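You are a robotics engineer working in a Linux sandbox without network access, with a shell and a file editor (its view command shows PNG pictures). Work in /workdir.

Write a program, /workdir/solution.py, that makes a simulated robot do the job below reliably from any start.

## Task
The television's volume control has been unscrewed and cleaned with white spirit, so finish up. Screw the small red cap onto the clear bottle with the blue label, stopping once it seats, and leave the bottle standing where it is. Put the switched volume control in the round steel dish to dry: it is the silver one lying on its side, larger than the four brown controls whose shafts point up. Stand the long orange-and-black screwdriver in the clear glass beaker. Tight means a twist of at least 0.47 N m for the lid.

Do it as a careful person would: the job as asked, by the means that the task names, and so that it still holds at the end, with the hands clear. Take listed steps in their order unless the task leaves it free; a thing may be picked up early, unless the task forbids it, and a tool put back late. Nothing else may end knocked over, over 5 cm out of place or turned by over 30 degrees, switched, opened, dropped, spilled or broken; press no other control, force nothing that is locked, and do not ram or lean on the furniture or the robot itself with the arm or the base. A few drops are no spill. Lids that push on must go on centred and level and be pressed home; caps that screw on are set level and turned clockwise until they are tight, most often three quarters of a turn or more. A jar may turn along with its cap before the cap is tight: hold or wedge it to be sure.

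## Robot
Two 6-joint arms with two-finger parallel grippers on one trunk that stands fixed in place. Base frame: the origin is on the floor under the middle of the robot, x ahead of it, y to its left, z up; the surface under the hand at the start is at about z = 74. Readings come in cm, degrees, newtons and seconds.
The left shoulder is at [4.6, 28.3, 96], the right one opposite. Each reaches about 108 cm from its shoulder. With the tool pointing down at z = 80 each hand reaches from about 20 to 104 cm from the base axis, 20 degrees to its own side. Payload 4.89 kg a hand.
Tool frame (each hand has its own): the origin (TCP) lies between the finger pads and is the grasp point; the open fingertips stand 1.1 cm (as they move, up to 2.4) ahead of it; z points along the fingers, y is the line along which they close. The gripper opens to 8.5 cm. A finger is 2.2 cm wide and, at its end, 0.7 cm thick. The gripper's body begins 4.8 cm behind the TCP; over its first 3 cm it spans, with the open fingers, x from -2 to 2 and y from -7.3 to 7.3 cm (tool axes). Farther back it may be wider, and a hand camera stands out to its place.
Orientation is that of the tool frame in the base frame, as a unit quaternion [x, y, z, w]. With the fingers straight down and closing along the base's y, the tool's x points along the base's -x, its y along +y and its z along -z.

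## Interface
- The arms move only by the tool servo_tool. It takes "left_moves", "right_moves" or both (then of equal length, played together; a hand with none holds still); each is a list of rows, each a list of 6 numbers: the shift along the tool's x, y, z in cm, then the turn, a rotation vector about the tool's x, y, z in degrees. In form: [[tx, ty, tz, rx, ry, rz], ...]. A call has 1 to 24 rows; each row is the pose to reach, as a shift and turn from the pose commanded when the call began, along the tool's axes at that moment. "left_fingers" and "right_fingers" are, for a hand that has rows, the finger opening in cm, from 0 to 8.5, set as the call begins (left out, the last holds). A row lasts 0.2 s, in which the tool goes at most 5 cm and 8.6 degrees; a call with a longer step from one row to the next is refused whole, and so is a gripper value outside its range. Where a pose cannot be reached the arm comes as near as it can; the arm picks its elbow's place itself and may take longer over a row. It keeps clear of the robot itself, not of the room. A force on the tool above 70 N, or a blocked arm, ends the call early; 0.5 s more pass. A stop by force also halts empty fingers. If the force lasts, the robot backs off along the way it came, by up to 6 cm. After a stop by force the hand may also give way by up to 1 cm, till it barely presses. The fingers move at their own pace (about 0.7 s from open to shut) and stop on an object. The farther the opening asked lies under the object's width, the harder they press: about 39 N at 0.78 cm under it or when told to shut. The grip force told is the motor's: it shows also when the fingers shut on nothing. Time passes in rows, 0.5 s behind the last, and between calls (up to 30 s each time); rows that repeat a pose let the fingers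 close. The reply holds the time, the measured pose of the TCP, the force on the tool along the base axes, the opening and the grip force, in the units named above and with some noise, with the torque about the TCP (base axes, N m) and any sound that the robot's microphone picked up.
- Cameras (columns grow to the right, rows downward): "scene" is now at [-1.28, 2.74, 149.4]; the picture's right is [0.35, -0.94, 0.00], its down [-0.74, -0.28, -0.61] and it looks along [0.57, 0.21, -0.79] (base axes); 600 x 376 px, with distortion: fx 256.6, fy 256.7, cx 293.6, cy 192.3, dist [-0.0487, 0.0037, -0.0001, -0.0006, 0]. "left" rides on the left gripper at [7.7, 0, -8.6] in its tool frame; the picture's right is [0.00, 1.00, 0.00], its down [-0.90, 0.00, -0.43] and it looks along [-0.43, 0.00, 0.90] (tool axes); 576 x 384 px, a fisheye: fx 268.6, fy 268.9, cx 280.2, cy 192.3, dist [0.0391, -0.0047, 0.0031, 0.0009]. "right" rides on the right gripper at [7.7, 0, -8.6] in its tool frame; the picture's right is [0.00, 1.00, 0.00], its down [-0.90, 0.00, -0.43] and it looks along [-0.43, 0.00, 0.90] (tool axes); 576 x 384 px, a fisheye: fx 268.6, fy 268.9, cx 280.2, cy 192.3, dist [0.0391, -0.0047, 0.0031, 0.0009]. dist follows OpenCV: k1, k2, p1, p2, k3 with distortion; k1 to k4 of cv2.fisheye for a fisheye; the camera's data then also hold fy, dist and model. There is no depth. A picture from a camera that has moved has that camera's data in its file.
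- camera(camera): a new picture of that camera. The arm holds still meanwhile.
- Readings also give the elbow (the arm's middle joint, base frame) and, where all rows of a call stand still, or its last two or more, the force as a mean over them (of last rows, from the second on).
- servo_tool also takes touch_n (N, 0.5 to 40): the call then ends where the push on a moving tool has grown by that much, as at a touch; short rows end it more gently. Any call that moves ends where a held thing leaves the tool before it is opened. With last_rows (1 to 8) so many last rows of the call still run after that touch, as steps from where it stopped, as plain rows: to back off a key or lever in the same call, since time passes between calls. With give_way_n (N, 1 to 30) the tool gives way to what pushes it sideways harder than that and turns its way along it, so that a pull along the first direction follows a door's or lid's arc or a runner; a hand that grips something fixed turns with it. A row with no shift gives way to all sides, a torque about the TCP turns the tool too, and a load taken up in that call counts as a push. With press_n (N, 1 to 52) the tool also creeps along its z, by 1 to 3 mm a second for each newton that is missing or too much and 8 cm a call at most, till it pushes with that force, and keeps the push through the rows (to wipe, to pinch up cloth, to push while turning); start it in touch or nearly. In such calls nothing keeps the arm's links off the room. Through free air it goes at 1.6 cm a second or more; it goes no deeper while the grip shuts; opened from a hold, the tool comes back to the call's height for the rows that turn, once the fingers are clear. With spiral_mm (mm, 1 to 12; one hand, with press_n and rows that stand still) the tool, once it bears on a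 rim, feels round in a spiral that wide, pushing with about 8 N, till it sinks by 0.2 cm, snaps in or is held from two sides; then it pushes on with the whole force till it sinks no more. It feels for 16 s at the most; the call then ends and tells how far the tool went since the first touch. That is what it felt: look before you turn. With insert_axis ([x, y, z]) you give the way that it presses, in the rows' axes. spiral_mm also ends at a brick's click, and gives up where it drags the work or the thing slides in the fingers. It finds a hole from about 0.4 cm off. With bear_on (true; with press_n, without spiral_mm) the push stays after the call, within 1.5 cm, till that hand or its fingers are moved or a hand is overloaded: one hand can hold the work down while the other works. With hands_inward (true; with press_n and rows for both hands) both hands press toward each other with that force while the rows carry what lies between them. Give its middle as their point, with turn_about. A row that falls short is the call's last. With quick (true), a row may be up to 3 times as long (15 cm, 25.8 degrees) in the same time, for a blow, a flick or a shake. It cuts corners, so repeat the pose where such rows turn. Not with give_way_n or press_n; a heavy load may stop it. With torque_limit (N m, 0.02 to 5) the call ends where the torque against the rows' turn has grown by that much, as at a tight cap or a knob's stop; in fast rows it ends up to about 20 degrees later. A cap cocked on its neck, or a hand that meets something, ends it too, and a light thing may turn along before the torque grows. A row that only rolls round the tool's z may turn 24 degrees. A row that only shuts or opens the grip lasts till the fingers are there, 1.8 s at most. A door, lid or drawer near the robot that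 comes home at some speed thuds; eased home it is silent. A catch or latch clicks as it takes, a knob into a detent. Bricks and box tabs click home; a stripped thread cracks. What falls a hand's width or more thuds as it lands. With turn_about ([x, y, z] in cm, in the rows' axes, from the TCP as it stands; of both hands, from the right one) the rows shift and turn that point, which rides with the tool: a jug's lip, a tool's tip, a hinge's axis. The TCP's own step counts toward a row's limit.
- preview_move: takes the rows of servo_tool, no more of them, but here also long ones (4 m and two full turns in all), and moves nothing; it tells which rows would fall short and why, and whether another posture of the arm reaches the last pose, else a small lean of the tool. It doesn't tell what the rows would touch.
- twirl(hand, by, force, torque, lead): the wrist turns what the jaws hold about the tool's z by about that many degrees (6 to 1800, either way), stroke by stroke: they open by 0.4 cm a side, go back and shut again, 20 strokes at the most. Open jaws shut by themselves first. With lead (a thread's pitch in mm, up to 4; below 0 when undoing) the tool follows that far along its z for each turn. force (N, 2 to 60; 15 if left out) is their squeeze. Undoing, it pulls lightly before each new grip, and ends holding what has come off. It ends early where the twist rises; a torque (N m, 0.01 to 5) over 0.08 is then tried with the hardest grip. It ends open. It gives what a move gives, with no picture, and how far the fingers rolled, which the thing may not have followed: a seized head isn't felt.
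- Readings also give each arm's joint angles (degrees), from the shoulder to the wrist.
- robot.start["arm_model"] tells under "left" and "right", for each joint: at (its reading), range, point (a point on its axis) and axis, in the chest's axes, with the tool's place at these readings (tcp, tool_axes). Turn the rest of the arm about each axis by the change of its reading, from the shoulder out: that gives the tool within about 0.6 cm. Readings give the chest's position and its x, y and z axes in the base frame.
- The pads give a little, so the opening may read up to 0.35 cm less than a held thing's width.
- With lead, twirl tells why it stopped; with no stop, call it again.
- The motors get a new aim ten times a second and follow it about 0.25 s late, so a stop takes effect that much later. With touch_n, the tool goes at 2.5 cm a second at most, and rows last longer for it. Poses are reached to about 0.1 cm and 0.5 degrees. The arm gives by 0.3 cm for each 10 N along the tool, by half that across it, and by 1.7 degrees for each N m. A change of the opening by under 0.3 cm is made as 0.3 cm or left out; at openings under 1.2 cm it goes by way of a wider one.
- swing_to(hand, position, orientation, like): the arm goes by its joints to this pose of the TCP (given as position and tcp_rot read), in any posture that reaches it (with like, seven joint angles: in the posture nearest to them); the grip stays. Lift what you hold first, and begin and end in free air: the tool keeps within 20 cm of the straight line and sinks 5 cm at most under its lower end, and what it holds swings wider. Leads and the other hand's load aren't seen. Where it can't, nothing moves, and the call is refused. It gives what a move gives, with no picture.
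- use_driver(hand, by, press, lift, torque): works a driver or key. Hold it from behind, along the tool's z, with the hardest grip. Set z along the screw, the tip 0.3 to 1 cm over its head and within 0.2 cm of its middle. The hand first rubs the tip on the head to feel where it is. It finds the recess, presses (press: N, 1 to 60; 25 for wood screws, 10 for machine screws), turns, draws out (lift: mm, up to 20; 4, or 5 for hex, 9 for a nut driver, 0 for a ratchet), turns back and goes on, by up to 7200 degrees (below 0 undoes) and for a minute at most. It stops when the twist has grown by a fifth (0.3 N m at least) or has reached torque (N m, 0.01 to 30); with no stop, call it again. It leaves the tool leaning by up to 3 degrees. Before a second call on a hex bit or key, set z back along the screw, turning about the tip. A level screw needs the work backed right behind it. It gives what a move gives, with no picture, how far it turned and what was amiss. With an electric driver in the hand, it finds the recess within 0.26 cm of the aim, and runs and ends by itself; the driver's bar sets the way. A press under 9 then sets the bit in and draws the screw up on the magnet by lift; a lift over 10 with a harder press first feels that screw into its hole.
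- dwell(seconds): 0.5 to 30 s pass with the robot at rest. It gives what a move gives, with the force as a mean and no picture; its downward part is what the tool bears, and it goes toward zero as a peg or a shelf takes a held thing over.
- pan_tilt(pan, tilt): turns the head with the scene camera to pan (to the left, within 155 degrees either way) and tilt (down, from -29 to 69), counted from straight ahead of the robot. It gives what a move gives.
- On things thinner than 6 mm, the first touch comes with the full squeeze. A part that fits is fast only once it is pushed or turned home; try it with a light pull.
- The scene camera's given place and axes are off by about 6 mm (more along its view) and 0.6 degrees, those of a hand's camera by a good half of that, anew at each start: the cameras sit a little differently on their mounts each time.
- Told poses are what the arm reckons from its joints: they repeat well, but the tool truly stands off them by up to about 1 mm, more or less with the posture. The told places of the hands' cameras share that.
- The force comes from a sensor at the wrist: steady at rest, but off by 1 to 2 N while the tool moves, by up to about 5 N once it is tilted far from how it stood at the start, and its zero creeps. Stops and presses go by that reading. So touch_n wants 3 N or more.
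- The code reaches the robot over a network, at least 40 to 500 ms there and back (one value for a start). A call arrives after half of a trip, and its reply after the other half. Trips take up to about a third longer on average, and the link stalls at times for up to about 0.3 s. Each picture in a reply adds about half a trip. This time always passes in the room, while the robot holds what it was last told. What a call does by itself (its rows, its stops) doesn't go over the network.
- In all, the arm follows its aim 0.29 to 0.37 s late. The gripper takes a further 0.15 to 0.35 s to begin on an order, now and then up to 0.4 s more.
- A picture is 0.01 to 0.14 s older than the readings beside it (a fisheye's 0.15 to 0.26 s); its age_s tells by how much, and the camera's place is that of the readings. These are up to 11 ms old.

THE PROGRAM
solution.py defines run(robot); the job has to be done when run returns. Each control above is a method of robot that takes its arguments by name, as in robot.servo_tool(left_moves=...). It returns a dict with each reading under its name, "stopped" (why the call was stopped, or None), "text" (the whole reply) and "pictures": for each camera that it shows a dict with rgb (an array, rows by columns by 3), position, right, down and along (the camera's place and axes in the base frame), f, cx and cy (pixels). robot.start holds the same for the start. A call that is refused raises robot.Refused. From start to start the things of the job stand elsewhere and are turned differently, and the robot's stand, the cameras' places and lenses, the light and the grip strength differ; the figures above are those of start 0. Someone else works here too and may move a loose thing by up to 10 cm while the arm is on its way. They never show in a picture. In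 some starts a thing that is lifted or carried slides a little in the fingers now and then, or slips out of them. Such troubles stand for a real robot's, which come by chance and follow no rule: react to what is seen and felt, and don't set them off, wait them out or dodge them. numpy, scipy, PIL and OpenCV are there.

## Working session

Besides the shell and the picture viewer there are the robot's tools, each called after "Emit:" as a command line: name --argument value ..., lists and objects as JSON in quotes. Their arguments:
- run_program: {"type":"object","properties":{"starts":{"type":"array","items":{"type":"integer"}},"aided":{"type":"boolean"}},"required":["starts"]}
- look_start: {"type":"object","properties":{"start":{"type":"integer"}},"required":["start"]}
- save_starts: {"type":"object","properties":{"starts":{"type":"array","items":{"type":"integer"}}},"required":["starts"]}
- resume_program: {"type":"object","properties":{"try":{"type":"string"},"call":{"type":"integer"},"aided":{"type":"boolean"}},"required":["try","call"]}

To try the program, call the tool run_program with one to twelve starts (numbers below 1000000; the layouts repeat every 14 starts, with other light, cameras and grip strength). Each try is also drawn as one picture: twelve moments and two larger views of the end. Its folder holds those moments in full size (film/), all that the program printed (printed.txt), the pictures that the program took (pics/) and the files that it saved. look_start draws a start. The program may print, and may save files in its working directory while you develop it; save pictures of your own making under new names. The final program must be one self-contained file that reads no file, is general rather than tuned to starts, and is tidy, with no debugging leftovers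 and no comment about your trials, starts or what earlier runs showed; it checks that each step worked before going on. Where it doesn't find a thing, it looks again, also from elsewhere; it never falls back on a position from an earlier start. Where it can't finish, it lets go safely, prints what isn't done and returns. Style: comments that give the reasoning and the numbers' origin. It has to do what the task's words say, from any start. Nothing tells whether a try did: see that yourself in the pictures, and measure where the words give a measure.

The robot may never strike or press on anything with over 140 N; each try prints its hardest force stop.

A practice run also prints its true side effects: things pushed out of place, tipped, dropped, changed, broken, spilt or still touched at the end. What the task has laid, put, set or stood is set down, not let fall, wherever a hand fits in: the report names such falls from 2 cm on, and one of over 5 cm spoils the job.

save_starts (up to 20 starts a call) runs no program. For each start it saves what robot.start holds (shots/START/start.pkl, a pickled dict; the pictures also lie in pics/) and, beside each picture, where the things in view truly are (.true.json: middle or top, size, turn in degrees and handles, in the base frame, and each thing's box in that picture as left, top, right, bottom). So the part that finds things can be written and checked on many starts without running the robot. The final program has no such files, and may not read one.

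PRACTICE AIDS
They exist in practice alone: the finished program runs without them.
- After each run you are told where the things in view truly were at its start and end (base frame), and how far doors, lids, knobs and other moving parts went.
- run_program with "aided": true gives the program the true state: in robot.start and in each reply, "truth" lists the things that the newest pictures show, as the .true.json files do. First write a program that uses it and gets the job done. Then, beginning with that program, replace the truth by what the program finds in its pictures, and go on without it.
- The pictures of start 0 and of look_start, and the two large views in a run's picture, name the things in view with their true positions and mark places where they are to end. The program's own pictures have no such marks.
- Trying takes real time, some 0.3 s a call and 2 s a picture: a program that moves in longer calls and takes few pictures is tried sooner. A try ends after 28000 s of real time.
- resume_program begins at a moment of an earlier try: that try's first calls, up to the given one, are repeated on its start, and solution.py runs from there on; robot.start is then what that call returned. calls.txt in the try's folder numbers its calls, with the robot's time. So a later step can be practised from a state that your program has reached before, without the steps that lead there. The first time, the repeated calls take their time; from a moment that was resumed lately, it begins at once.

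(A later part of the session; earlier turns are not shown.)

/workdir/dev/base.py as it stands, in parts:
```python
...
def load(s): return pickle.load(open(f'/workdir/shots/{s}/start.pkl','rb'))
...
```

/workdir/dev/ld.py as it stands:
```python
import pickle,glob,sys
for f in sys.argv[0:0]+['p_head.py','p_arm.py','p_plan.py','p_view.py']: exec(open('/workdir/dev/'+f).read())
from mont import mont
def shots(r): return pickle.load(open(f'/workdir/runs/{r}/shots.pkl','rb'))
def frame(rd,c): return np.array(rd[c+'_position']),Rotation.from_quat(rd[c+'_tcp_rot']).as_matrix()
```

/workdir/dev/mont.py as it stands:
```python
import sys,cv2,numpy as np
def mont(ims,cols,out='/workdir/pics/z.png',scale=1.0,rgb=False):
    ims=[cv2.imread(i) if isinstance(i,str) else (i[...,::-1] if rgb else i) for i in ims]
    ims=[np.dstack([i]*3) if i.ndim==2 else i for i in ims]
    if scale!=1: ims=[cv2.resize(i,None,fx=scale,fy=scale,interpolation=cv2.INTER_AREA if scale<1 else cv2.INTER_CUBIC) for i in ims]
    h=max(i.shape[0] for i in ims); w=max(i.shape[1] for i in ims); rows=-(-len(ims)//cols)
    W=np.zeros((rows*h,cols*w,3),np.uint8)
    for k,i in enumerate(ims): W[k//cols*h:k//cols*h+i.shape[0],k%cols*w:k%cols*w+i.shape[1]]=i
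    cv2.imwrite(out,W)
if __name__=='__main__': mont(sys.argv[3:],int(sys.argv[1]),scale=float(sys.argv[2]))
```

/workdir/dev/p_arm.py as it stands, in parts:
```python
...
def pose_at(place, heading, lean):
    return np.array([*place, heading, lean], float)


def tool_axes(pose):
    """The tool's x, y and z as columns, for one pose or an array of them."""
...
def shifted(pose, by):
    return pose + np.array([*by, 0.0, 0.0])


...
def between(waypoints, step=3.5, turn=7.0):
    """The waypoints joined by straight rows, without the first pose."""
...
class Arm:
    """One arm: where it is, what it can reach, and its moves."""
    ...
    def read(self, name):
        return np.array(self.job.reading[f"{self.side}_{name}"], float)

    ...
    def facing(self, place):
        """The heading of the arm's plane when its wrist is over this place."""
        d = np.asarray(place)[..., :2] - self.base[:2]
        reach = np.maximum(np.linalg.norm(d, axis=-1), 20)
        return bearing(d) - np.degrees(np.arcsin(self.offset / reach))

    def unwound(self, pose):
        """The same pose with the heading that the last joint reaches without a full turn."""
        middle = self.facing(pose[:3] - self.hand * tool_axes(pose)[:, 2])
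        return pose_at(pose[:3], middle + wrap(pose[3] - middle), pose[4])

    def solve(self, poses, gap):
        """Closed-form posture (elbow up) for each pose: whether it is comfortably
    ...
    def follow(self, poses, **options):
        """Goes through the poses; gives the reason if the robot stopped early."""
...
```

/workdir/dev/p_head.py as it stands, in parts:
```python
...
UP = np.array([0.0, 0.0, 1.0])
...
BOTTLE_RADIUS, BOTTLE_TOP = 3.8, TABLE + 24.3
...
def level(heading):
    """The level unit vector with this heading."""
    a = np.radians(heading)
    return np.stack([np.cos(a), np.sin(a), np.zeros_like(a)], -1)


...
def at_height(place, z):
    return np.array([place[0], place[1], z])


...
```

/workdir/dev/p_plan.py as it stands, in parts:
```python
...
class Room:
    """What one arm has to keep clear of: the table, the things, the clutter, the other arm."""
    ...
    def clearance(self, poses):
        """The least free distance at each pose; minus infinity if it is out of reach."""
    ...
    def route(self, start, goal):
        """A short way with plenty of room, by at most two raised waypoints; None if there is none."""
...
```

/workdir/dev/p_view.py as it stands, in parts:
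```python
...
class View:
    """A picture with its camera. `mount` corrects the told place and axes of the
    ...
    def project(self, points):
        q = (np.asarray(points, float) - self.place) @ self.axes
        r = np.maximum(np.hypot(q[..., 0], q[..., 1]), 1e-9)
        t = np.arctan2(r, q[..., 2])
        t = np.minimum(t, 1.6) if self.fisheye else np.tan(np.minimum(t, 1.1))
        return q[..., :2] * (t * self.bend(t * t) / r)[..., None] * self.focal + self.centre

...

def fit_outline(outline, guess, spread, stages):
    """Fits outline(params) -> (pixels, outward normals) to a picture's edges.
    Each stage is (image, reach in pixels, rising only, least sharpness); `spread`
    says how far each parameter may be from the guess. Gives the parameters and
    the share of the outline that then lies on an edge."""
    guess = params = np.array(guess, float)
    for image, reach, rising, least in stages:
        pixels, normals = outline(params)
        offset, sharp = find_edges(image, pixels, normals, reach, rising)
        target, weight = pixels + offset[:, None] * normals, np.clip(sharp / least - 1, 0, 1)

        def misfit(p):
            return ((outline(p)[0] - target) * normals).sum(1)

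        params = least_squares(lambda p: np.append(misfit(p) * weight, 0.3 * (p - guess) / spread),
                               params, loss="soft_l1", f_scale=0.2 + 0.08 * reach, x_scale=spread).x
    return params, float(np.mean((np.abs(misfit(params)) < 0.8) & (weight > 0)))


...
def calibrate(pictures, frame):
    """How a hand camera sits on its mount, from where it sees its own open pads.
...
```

View /workdir/pics/z.png

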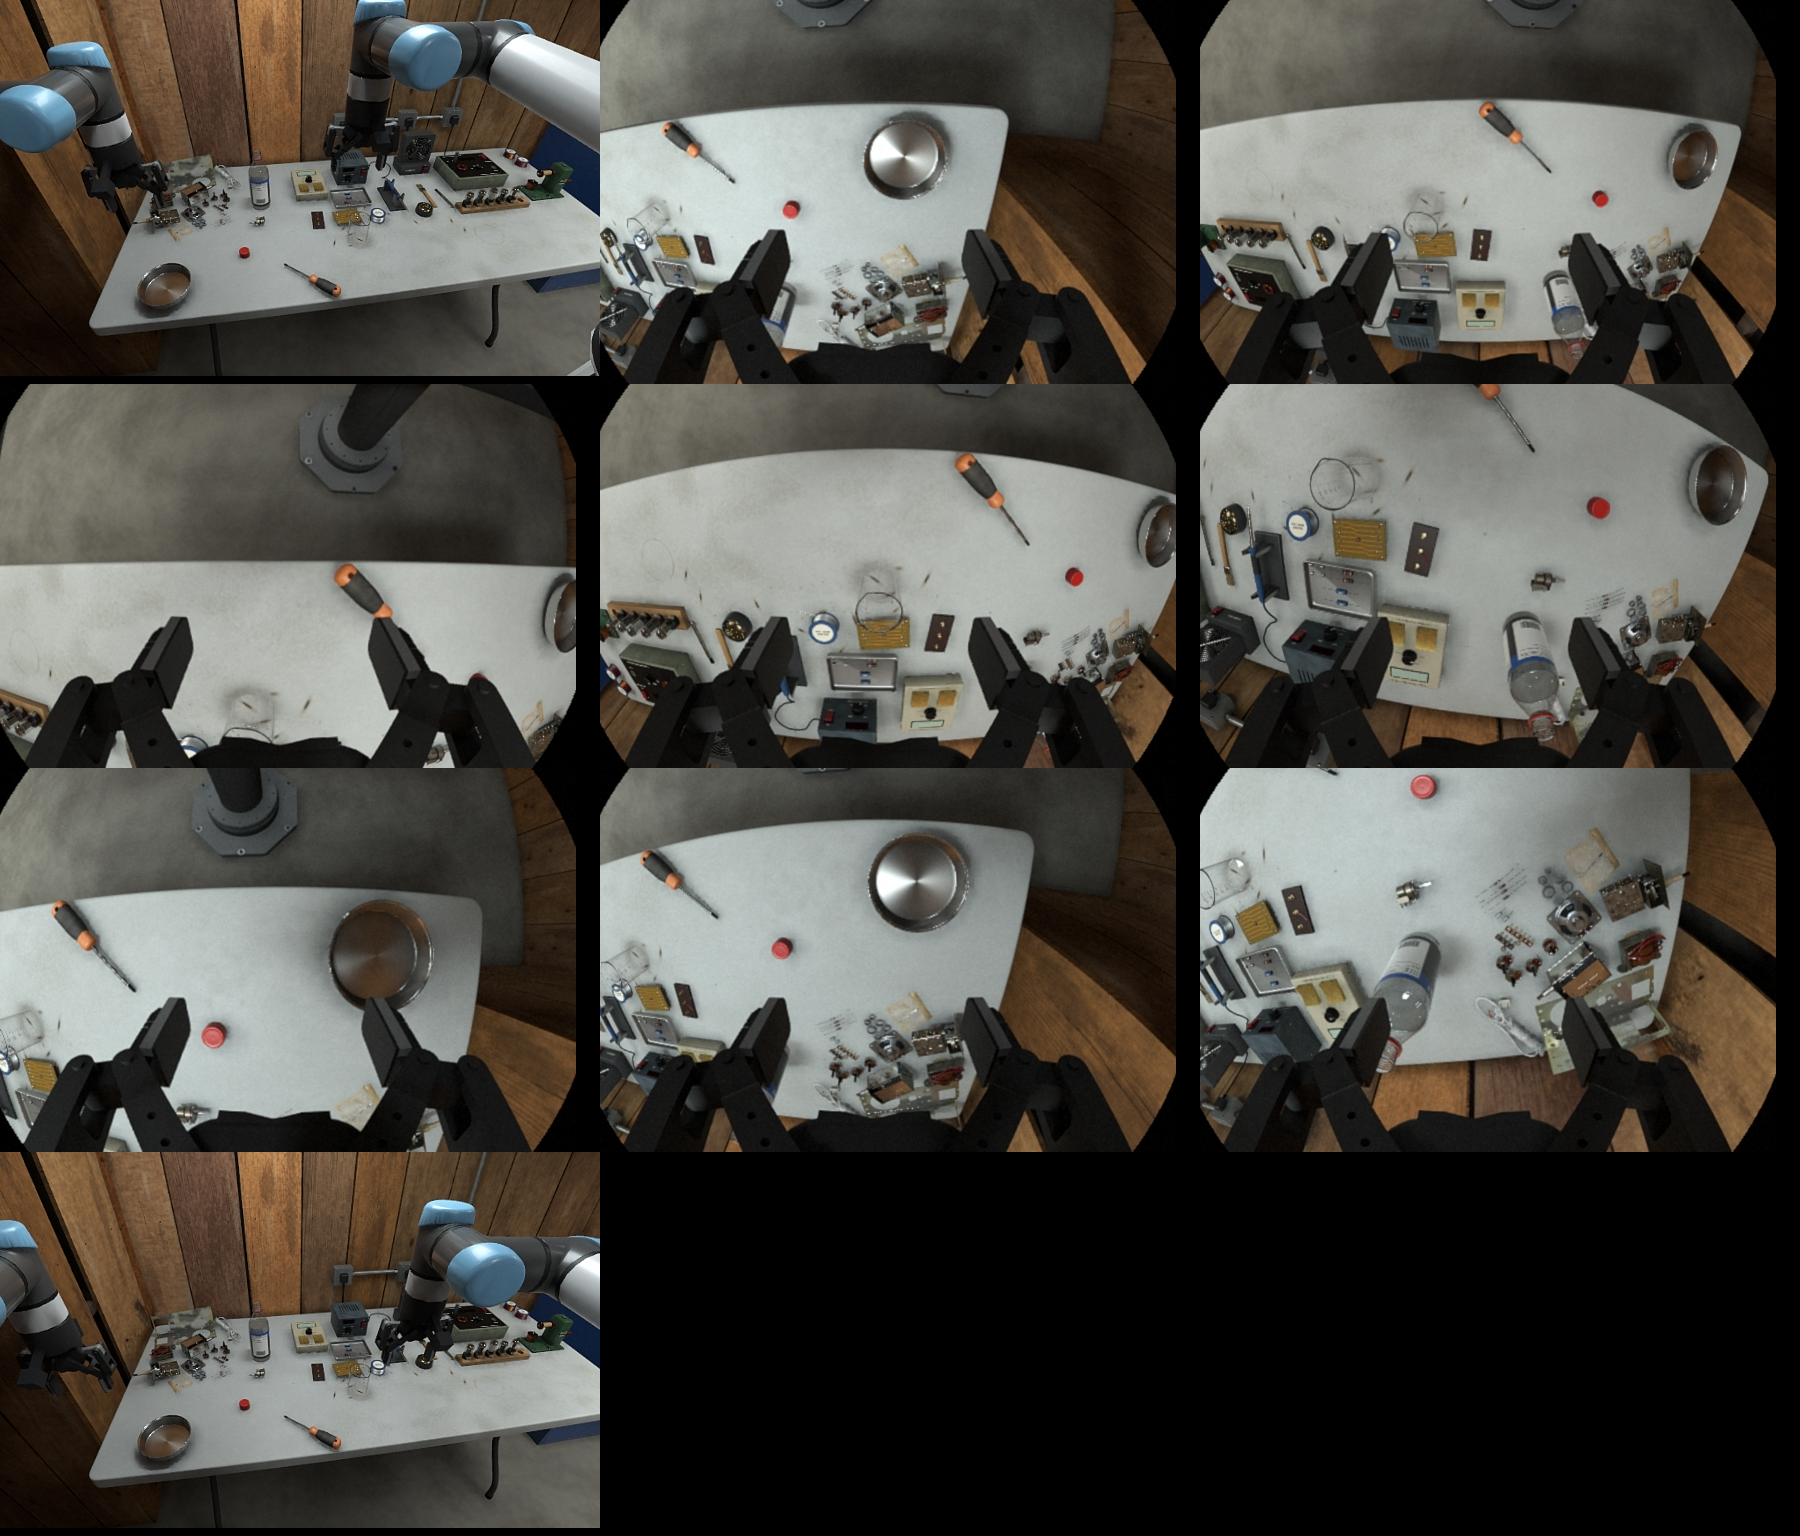

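```bash
cd /workdir/dev; python3 - <<'E'
s=open('p_view.py').read()
a=s.index('        params = least_squares(lambda p: np.append(misfit(p)')
b=s.index('    return params, float(np.mean((np.abs(misfit')
s=s[:a]+'''        params = refine(lambda p: np.append(misfit(p) * weight, 0.3 * (p - guess) / spread),
                        params, spread, 0.2 + 0.08 * reach)
'''+s[b:]
s=s.replace('def fit_outline(','''def refine(misfit, guess, spread, tolerance):
    """Robust least squares from a guess; misfits beyond the tolerance count less."""
    fit = least_squares(lambda step: misfit(guess + step * spread), np.zeros(len(guess)),
                        loss="soft_l1", f_scale=tolerance, diff_step=None, max_nfev=25, xtol=1e-4, ftol=1e-4)
    return guess + fit.x * spread


def fit_outline(''').replace(' diff_step=None,','')
open('p_view.py','w').write(s)
E
cat > t8.py <<'E'
exec(open('ld.py').read())
ims=[]
for r in ['006_start2','007_start0','007_start4','007_start5','007_start8']:
    S=shots(r); M={}
    for c in ('left','right'):
        P=[s for s in S if s[0]=='survey' and s[1]==c]
        m,sh=calibrate([s[2] for s in P],frame(P[-1][3],c)); print(r,c,np.round(m,2),round(sh,2)); M[c]=m
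    row=[]
    for s in [[s for s in S if s[0]=='survey' and s[1]=='left'][2]]+[s for s in S if s[0] in('control','above control','grip control','lift control','in dish')]:
        v=View(s[2],M[s[1]]); u=v.project(np.array(s[4]['control']['centre'])).astype(int); d=np.linalg.norm(v.place-s[4]['control']['centre']); h=int(270*4.5/d)
        im=np.pad(s[2]['rgb'],((400,400),(400,400),(0,0)))[np.clip(u[1],0,384)+400-h:np.clip(u[1],0,384)+400+h,np.clip(u[0],0,576)+400-h:np.clip(u[0],0,576)+400+h]
        row.append(cv2.resize(im,(270,270),interpolation=cv2.INTER_CUBIC))
    ims+=(row+[np.zeros((270,270,3),np.uint8)]*6)[:6]
mont(ims,6,rgb=True)
E
python3 t8.py
```

```text
006_start2 left [-0.07 -0.21 -0.74  0.   -0.    0.23] 1.0
006_start2 right [-0.07  0.1  -0.29 -0.   -0.    0.01] 1.0
007_start0 left [-0.07  0.08 -0.02  0.   -0.   -0.  ] 1.0
007_start0 right [-0.28 -0.23 -0.63 -0.    0.   -0.21] 1.0
007_start4 left [ 0.36  0.03 -0.11  0.    0.    0.22] 0.98
007_start4 right [ 0.21 -0.07  0.07 -0.    0.   -0.15] 1.0
007_start5 left [ 0.19  0.18 -0.46  0.    0.    0.16] 1.0
007_start5 right [-0.06 -0.02 -0.1   0.   -0.   -0.28] 1.0
007_start8 left [ 0.18 -0.28 -0.28  0.    0.    0.43] 1.0
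007_start8 right [-0.03 -0.05 -0.89 -0.    0.    0.01] 1.0
```

View /workdir/pics/z.png

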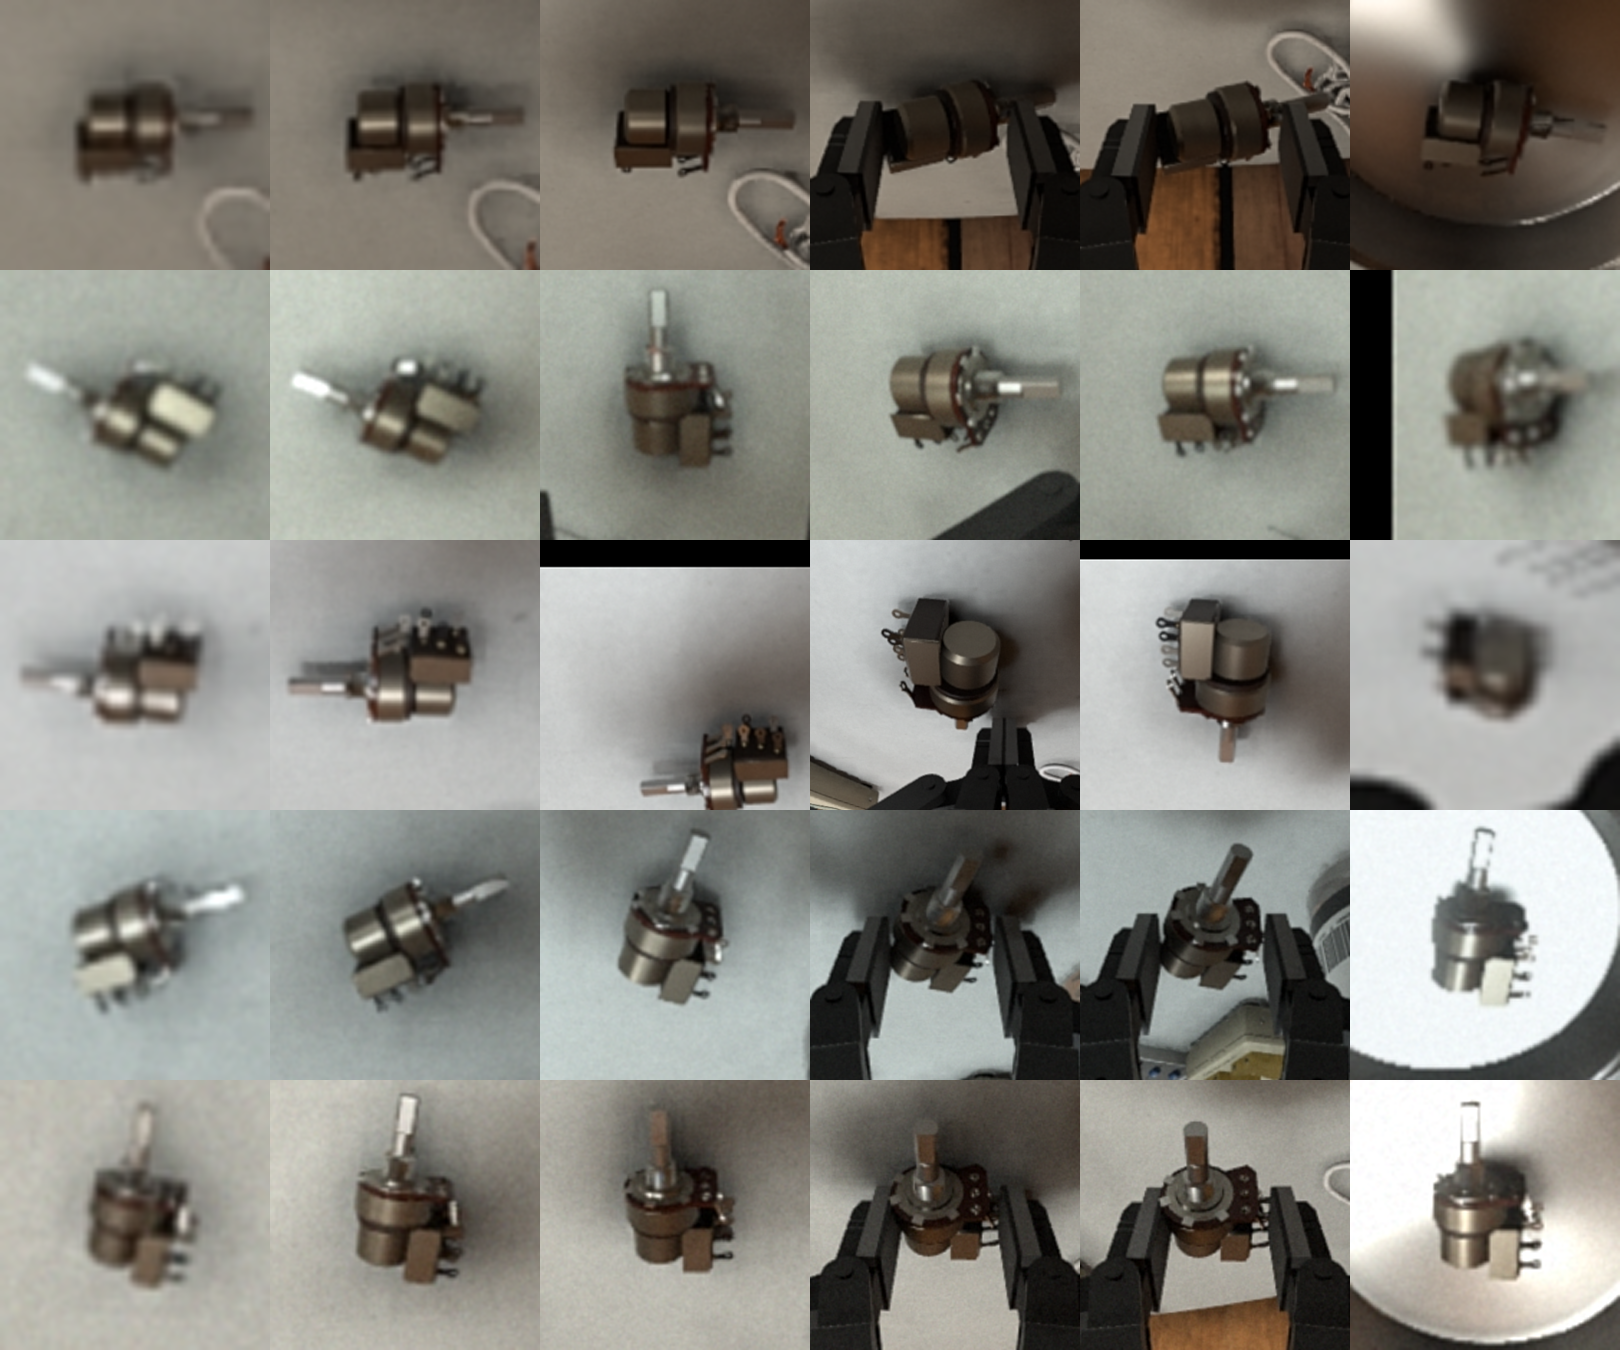

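```bash
cd /workdir/dev; cat > t10.py <<'E'
exec(open('ld.py').read())
import sys
S=shots(sys.argv[1]); tags=sys.argv[2].split(',')
mont([s[2]['rgb'] for s in S if s[0] in tags and s[1]!='scene'][:12],3,rgb=True)
E
python3 t10.py 007_start5 "bottle,above cap,grip cap,lift cap,over neck,prehold,over neck held,near neck,on neck,tight,capped"; cp ../pics/z.png ../pics/z2.png;  python3 t10.py 007_start5 "beaker,driver,above screwdriver,grip screwdriver,lift screwdriver,over beaker,floor,leaned,stood,end"
```

```text
(no output)
```

View /workdir/pics/z2.png

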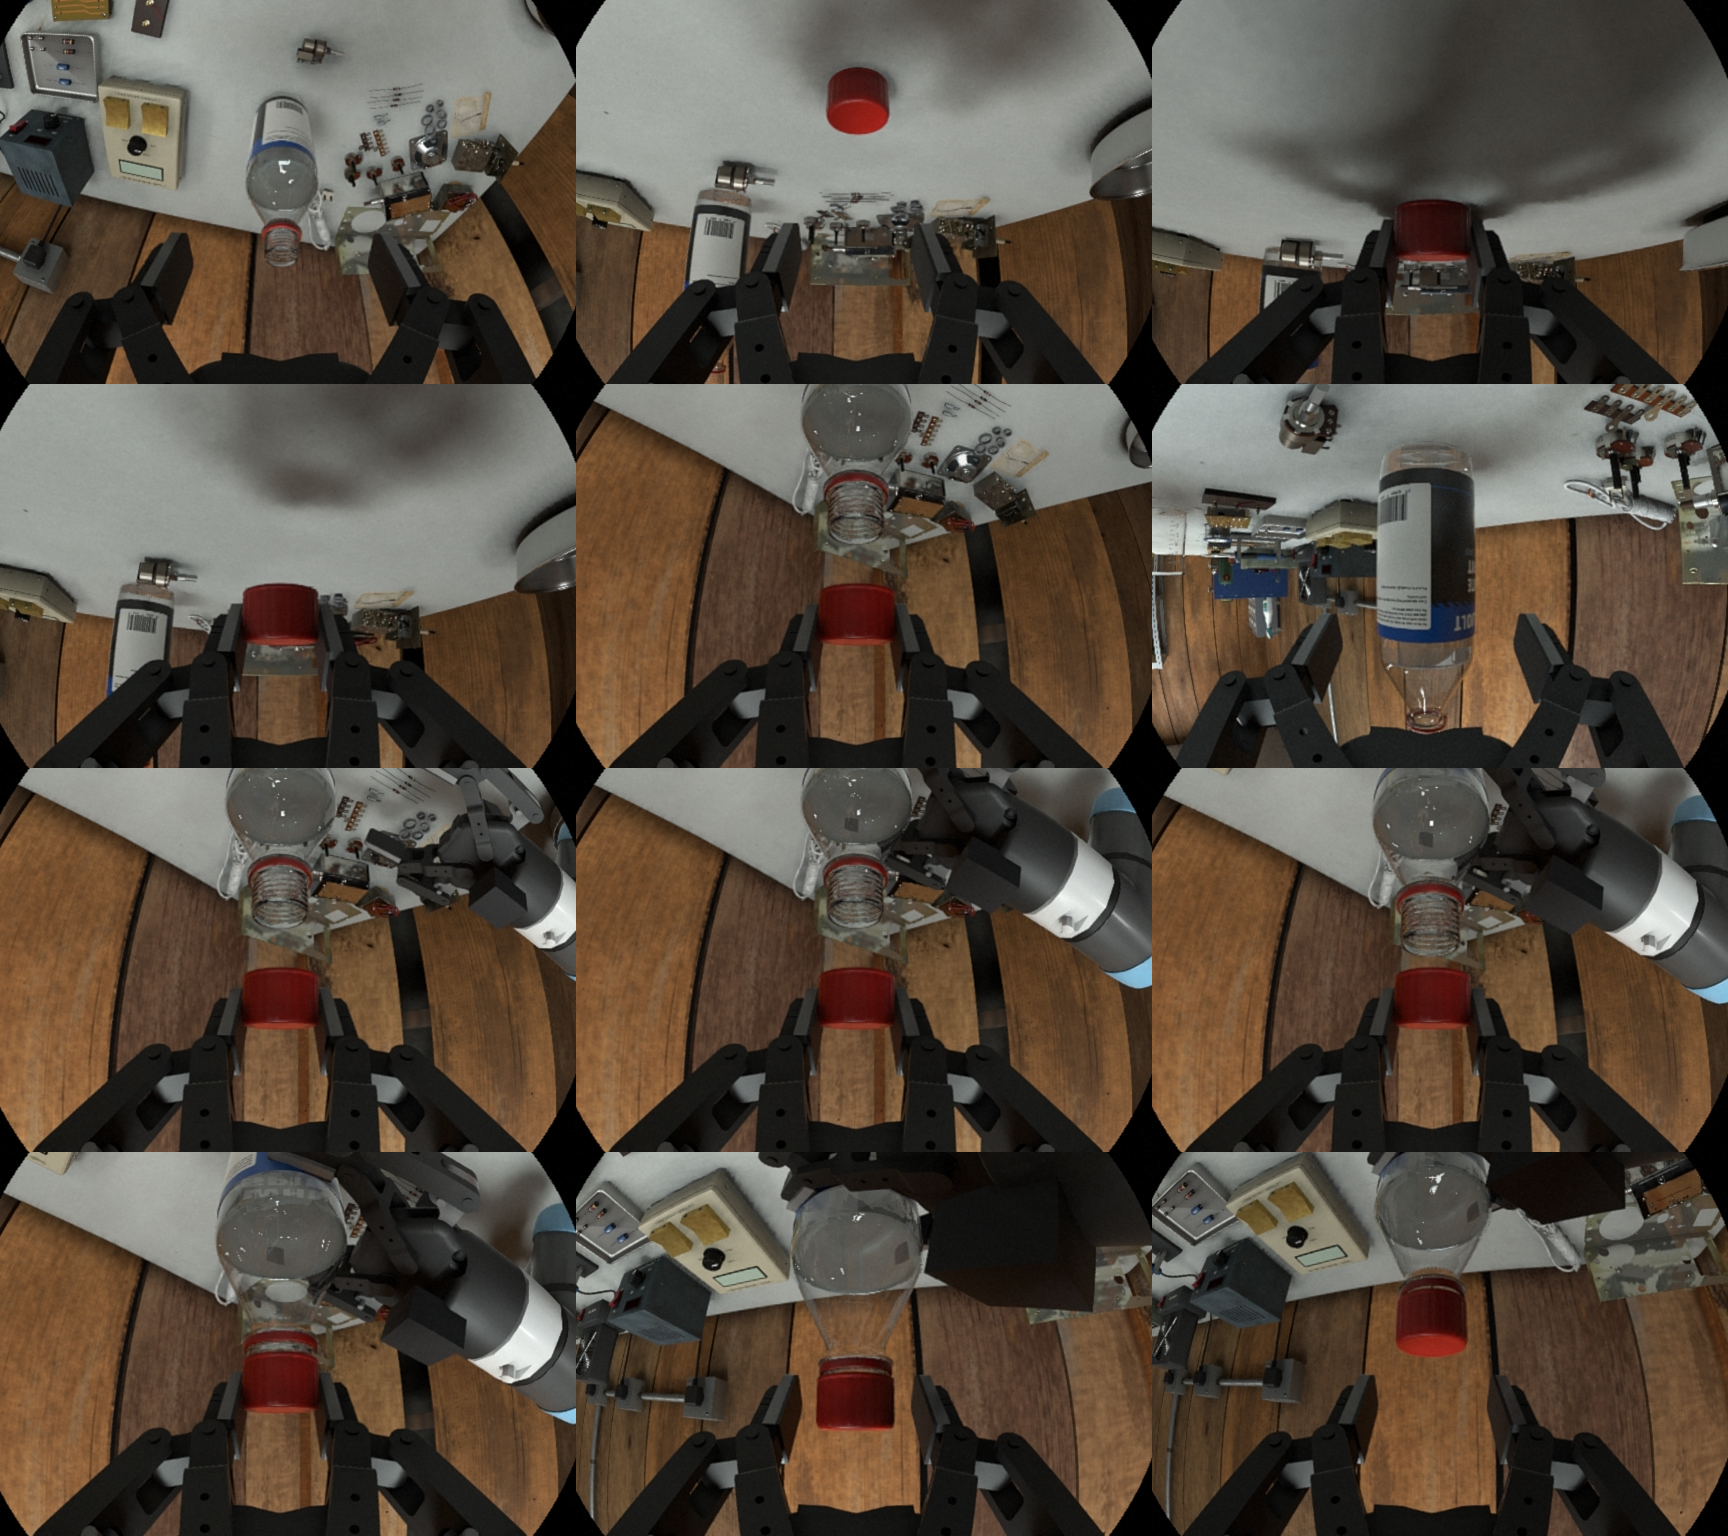

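View /workdir/pics/z.png

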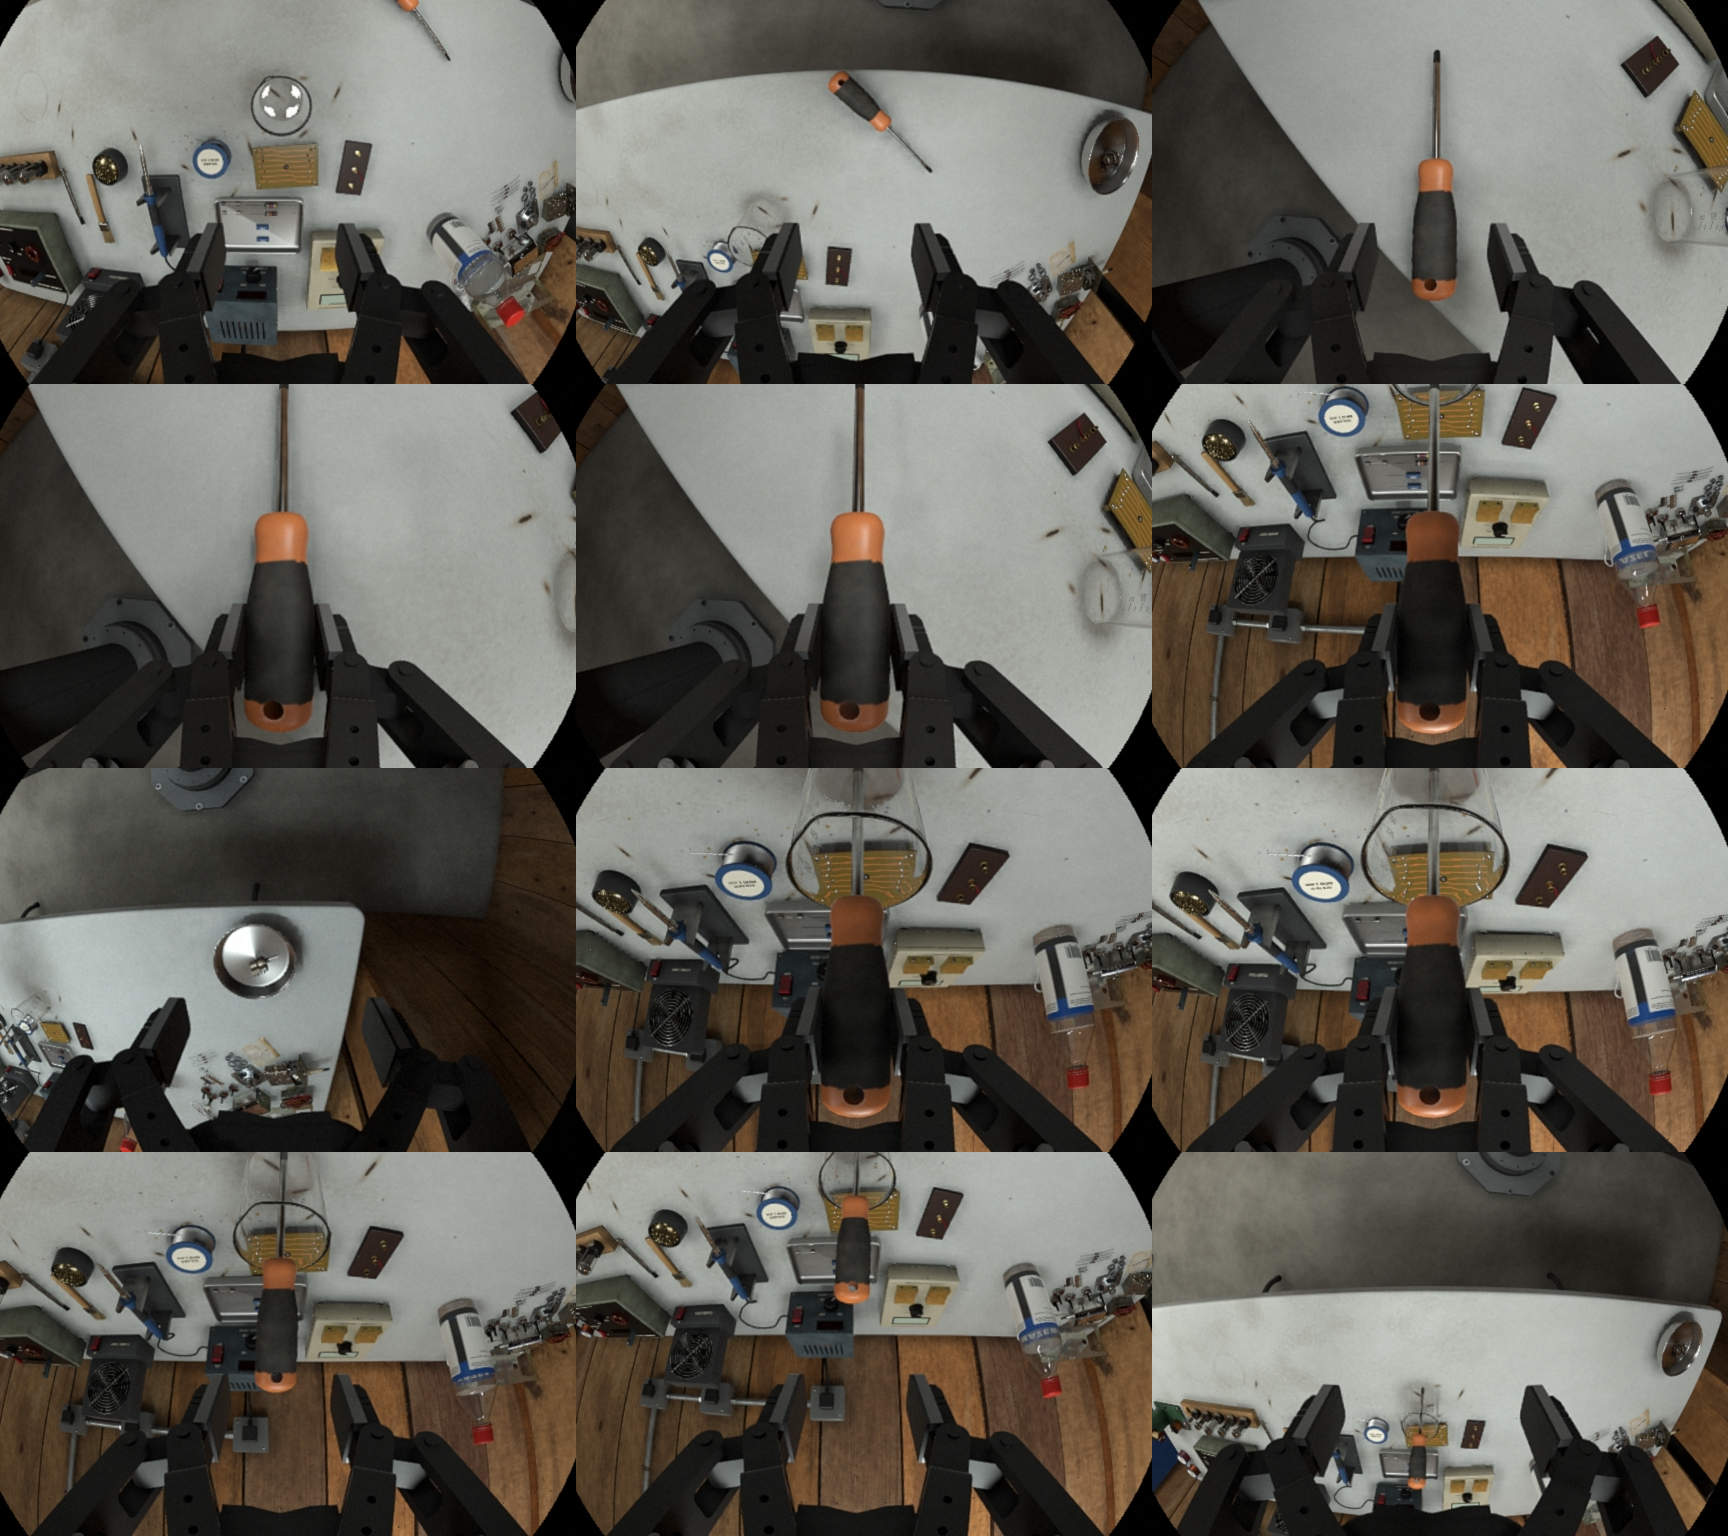

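```bash
cd /workdir/dev
cat > x_g.py <<'E'
import pickle
NAMES={'lid':'cap','white spirit bottle':'bottle','switched volume control':'control','steel parts dish':'dish','cross screwdriver':'screwdriver','lab beaker':'beaker'}
SURVEY={'right':[(54,-28,104,0,-22),(68,-44,108,0,0),(68,-12,108,0,0),(90,-22,108,5,10)],'left':[(56,16,104,0,-22),(68,34,108,0,0),(80,4,108,-10,0),(94,20,106,-10,15)]}
class Job:
    def __init__(s,robot):
        s.robot=robot; s.reading=robot.start; s.left=Arm(s,'left'); s.right=Arm(s,'right'); s.shots=[]; s.T={}; s.places={}; s.clutter=None; s.extra_posts=[]
        s.upd(robot.start); s.shots=[('start',c,robot.start['pictures'][c],s.rd(),dict(s.T)) for c in robot.start['pictures']]
    def rd(s): return {k:v for k,v in s.reading.items() if k not in('pictures','truth')}
    def upd(s,r):
        for t in r.get('truth',[]):
            if t['name'] in NAMES:
                n=NAMES[t['name']]; s.T[n]=t
                c=t['handles'][0] if n=='screwdriver' else t['centre']
                s.places[n]=np.array([c[0],c[1],t['yaw']])
    def snap(s,c,tag):
        r=s.robot.camera(camera=c); s.upd(r); s.shots.append((tag,c,r['pictures'][c],s.rd(),dict(s.T)))
    def travel(s,arm,goal,**kw):
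        way=Room(arm).route(arm.pose,arm.unwound(goal))
        if way is None: print('no way',goal); return
        st=arm.follow(between(way,4.5,8.0),**kw)
        if st: print(st)
    def look(s,arm,target,d,tag,tilts=(0,10,20,30,40,50),**kw):
        opts=[]
        for a in tilts:
            for dh in range(-90,91,30):
                h=arm.facing(target)+dh; p=pose_at(target-d*tool_axes(pose_at(target,h,a))[:,2],h,a-10)
                p=shifted(p,-tool_axes(p)@(7.7,0,-8.6)); opts.append((min(Room(arm).clearance(p)[0],4)-0.03*a-0.005*abs(dh),len(opts),p))
        s.travel(arm,max(opts)[2],**kw); s.snap(arm.side,tag)
def run(robot):
    j=Job(robot); R,L=j.right,j.left
    try:
        j.travel(L,L.home)
        for p in SURVEY['right']: j.travel(R,np.array(p,float)); j.snap('right','survey')
        j.travel(R,R.home)
        for p in SURVEY['left']: j.travel(L,np.array(p,float)); j.snap('left','survey')
        j.look(L,at_height(j.places['control'],75),22,'control',fingers=6)
        j.look(L,at_height(j.places['dish'],77),24,'dish')
        j.travel(L,L.home)
        b=at_height(j.places['bottle'],BOTTLE_TOP); h=R.facing(b)+35
        j.travel(R,pose_at(b+UP*5.75-0.3*level(h),h,35),fingers=3.4); j.snap('right','neck')
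        j.look(R,at_height(j.places['cap'],75),18,'cap',(35,45),fingers=5.5)
        j.look(R,at_height(j.places['screwdriver'],75),24,'screwdriver')
        j.look(R,at_height(j.places['beaker'],83),24,'beaker',(20,30))
    finally:
        pickle.dump(j.shots,open('shots.pkl','wb'))
E
cat p_head.py p_arm.py p_plan.py x_g.py > ../solution.py
cat > t11.py <<'E'
exec(open('../solution.py').read())
class Rb: pass
for s in range(14):
    r=Rb(); r.start=pickle.load(open(f'../shots/{s}/start.pkl','rb')); j=Job(r)
    print([a.solve(np.array(SURVEY[a.side],float),8.5)[0].astype(int).tolist() for a in (j.right,j.left)],end=' ')
E
python3 t11.py
```

```text
[[1, 1, 1, 1], [1, 1, 1, 1]] [[1, 1, 1, 1], [1, 1, 1, 1]] [[1, 1, 1, 1], [1, 1, 1, 1]] [[1, 1, 1, 1], [1, 1, 1, 1]] [[1, 1, 1, 1], [1, 1, 1, 1]] [[1, 1, 1, 1], [1, 1, 1, 1]] [[1, 1, 1, 1], [1, 1, 1, 1]] [[1, 1, 1, 1], [1, 1, 1, 1]] [[1, 1, 1, 1], [1, 1, 1, 1]] [[1, 1, 1, 1], [1, 1, 1, 1]] [[1, 1, 1, 1], [1, 1, 1, 1]] [[1, 1, 1, 1], [1, 1, 1, 1]] [[1, 1, 1, 1], [1, 1, 1, 1]] [[1, 1, 1, 1], [1, 1, 1, 1]] 
```

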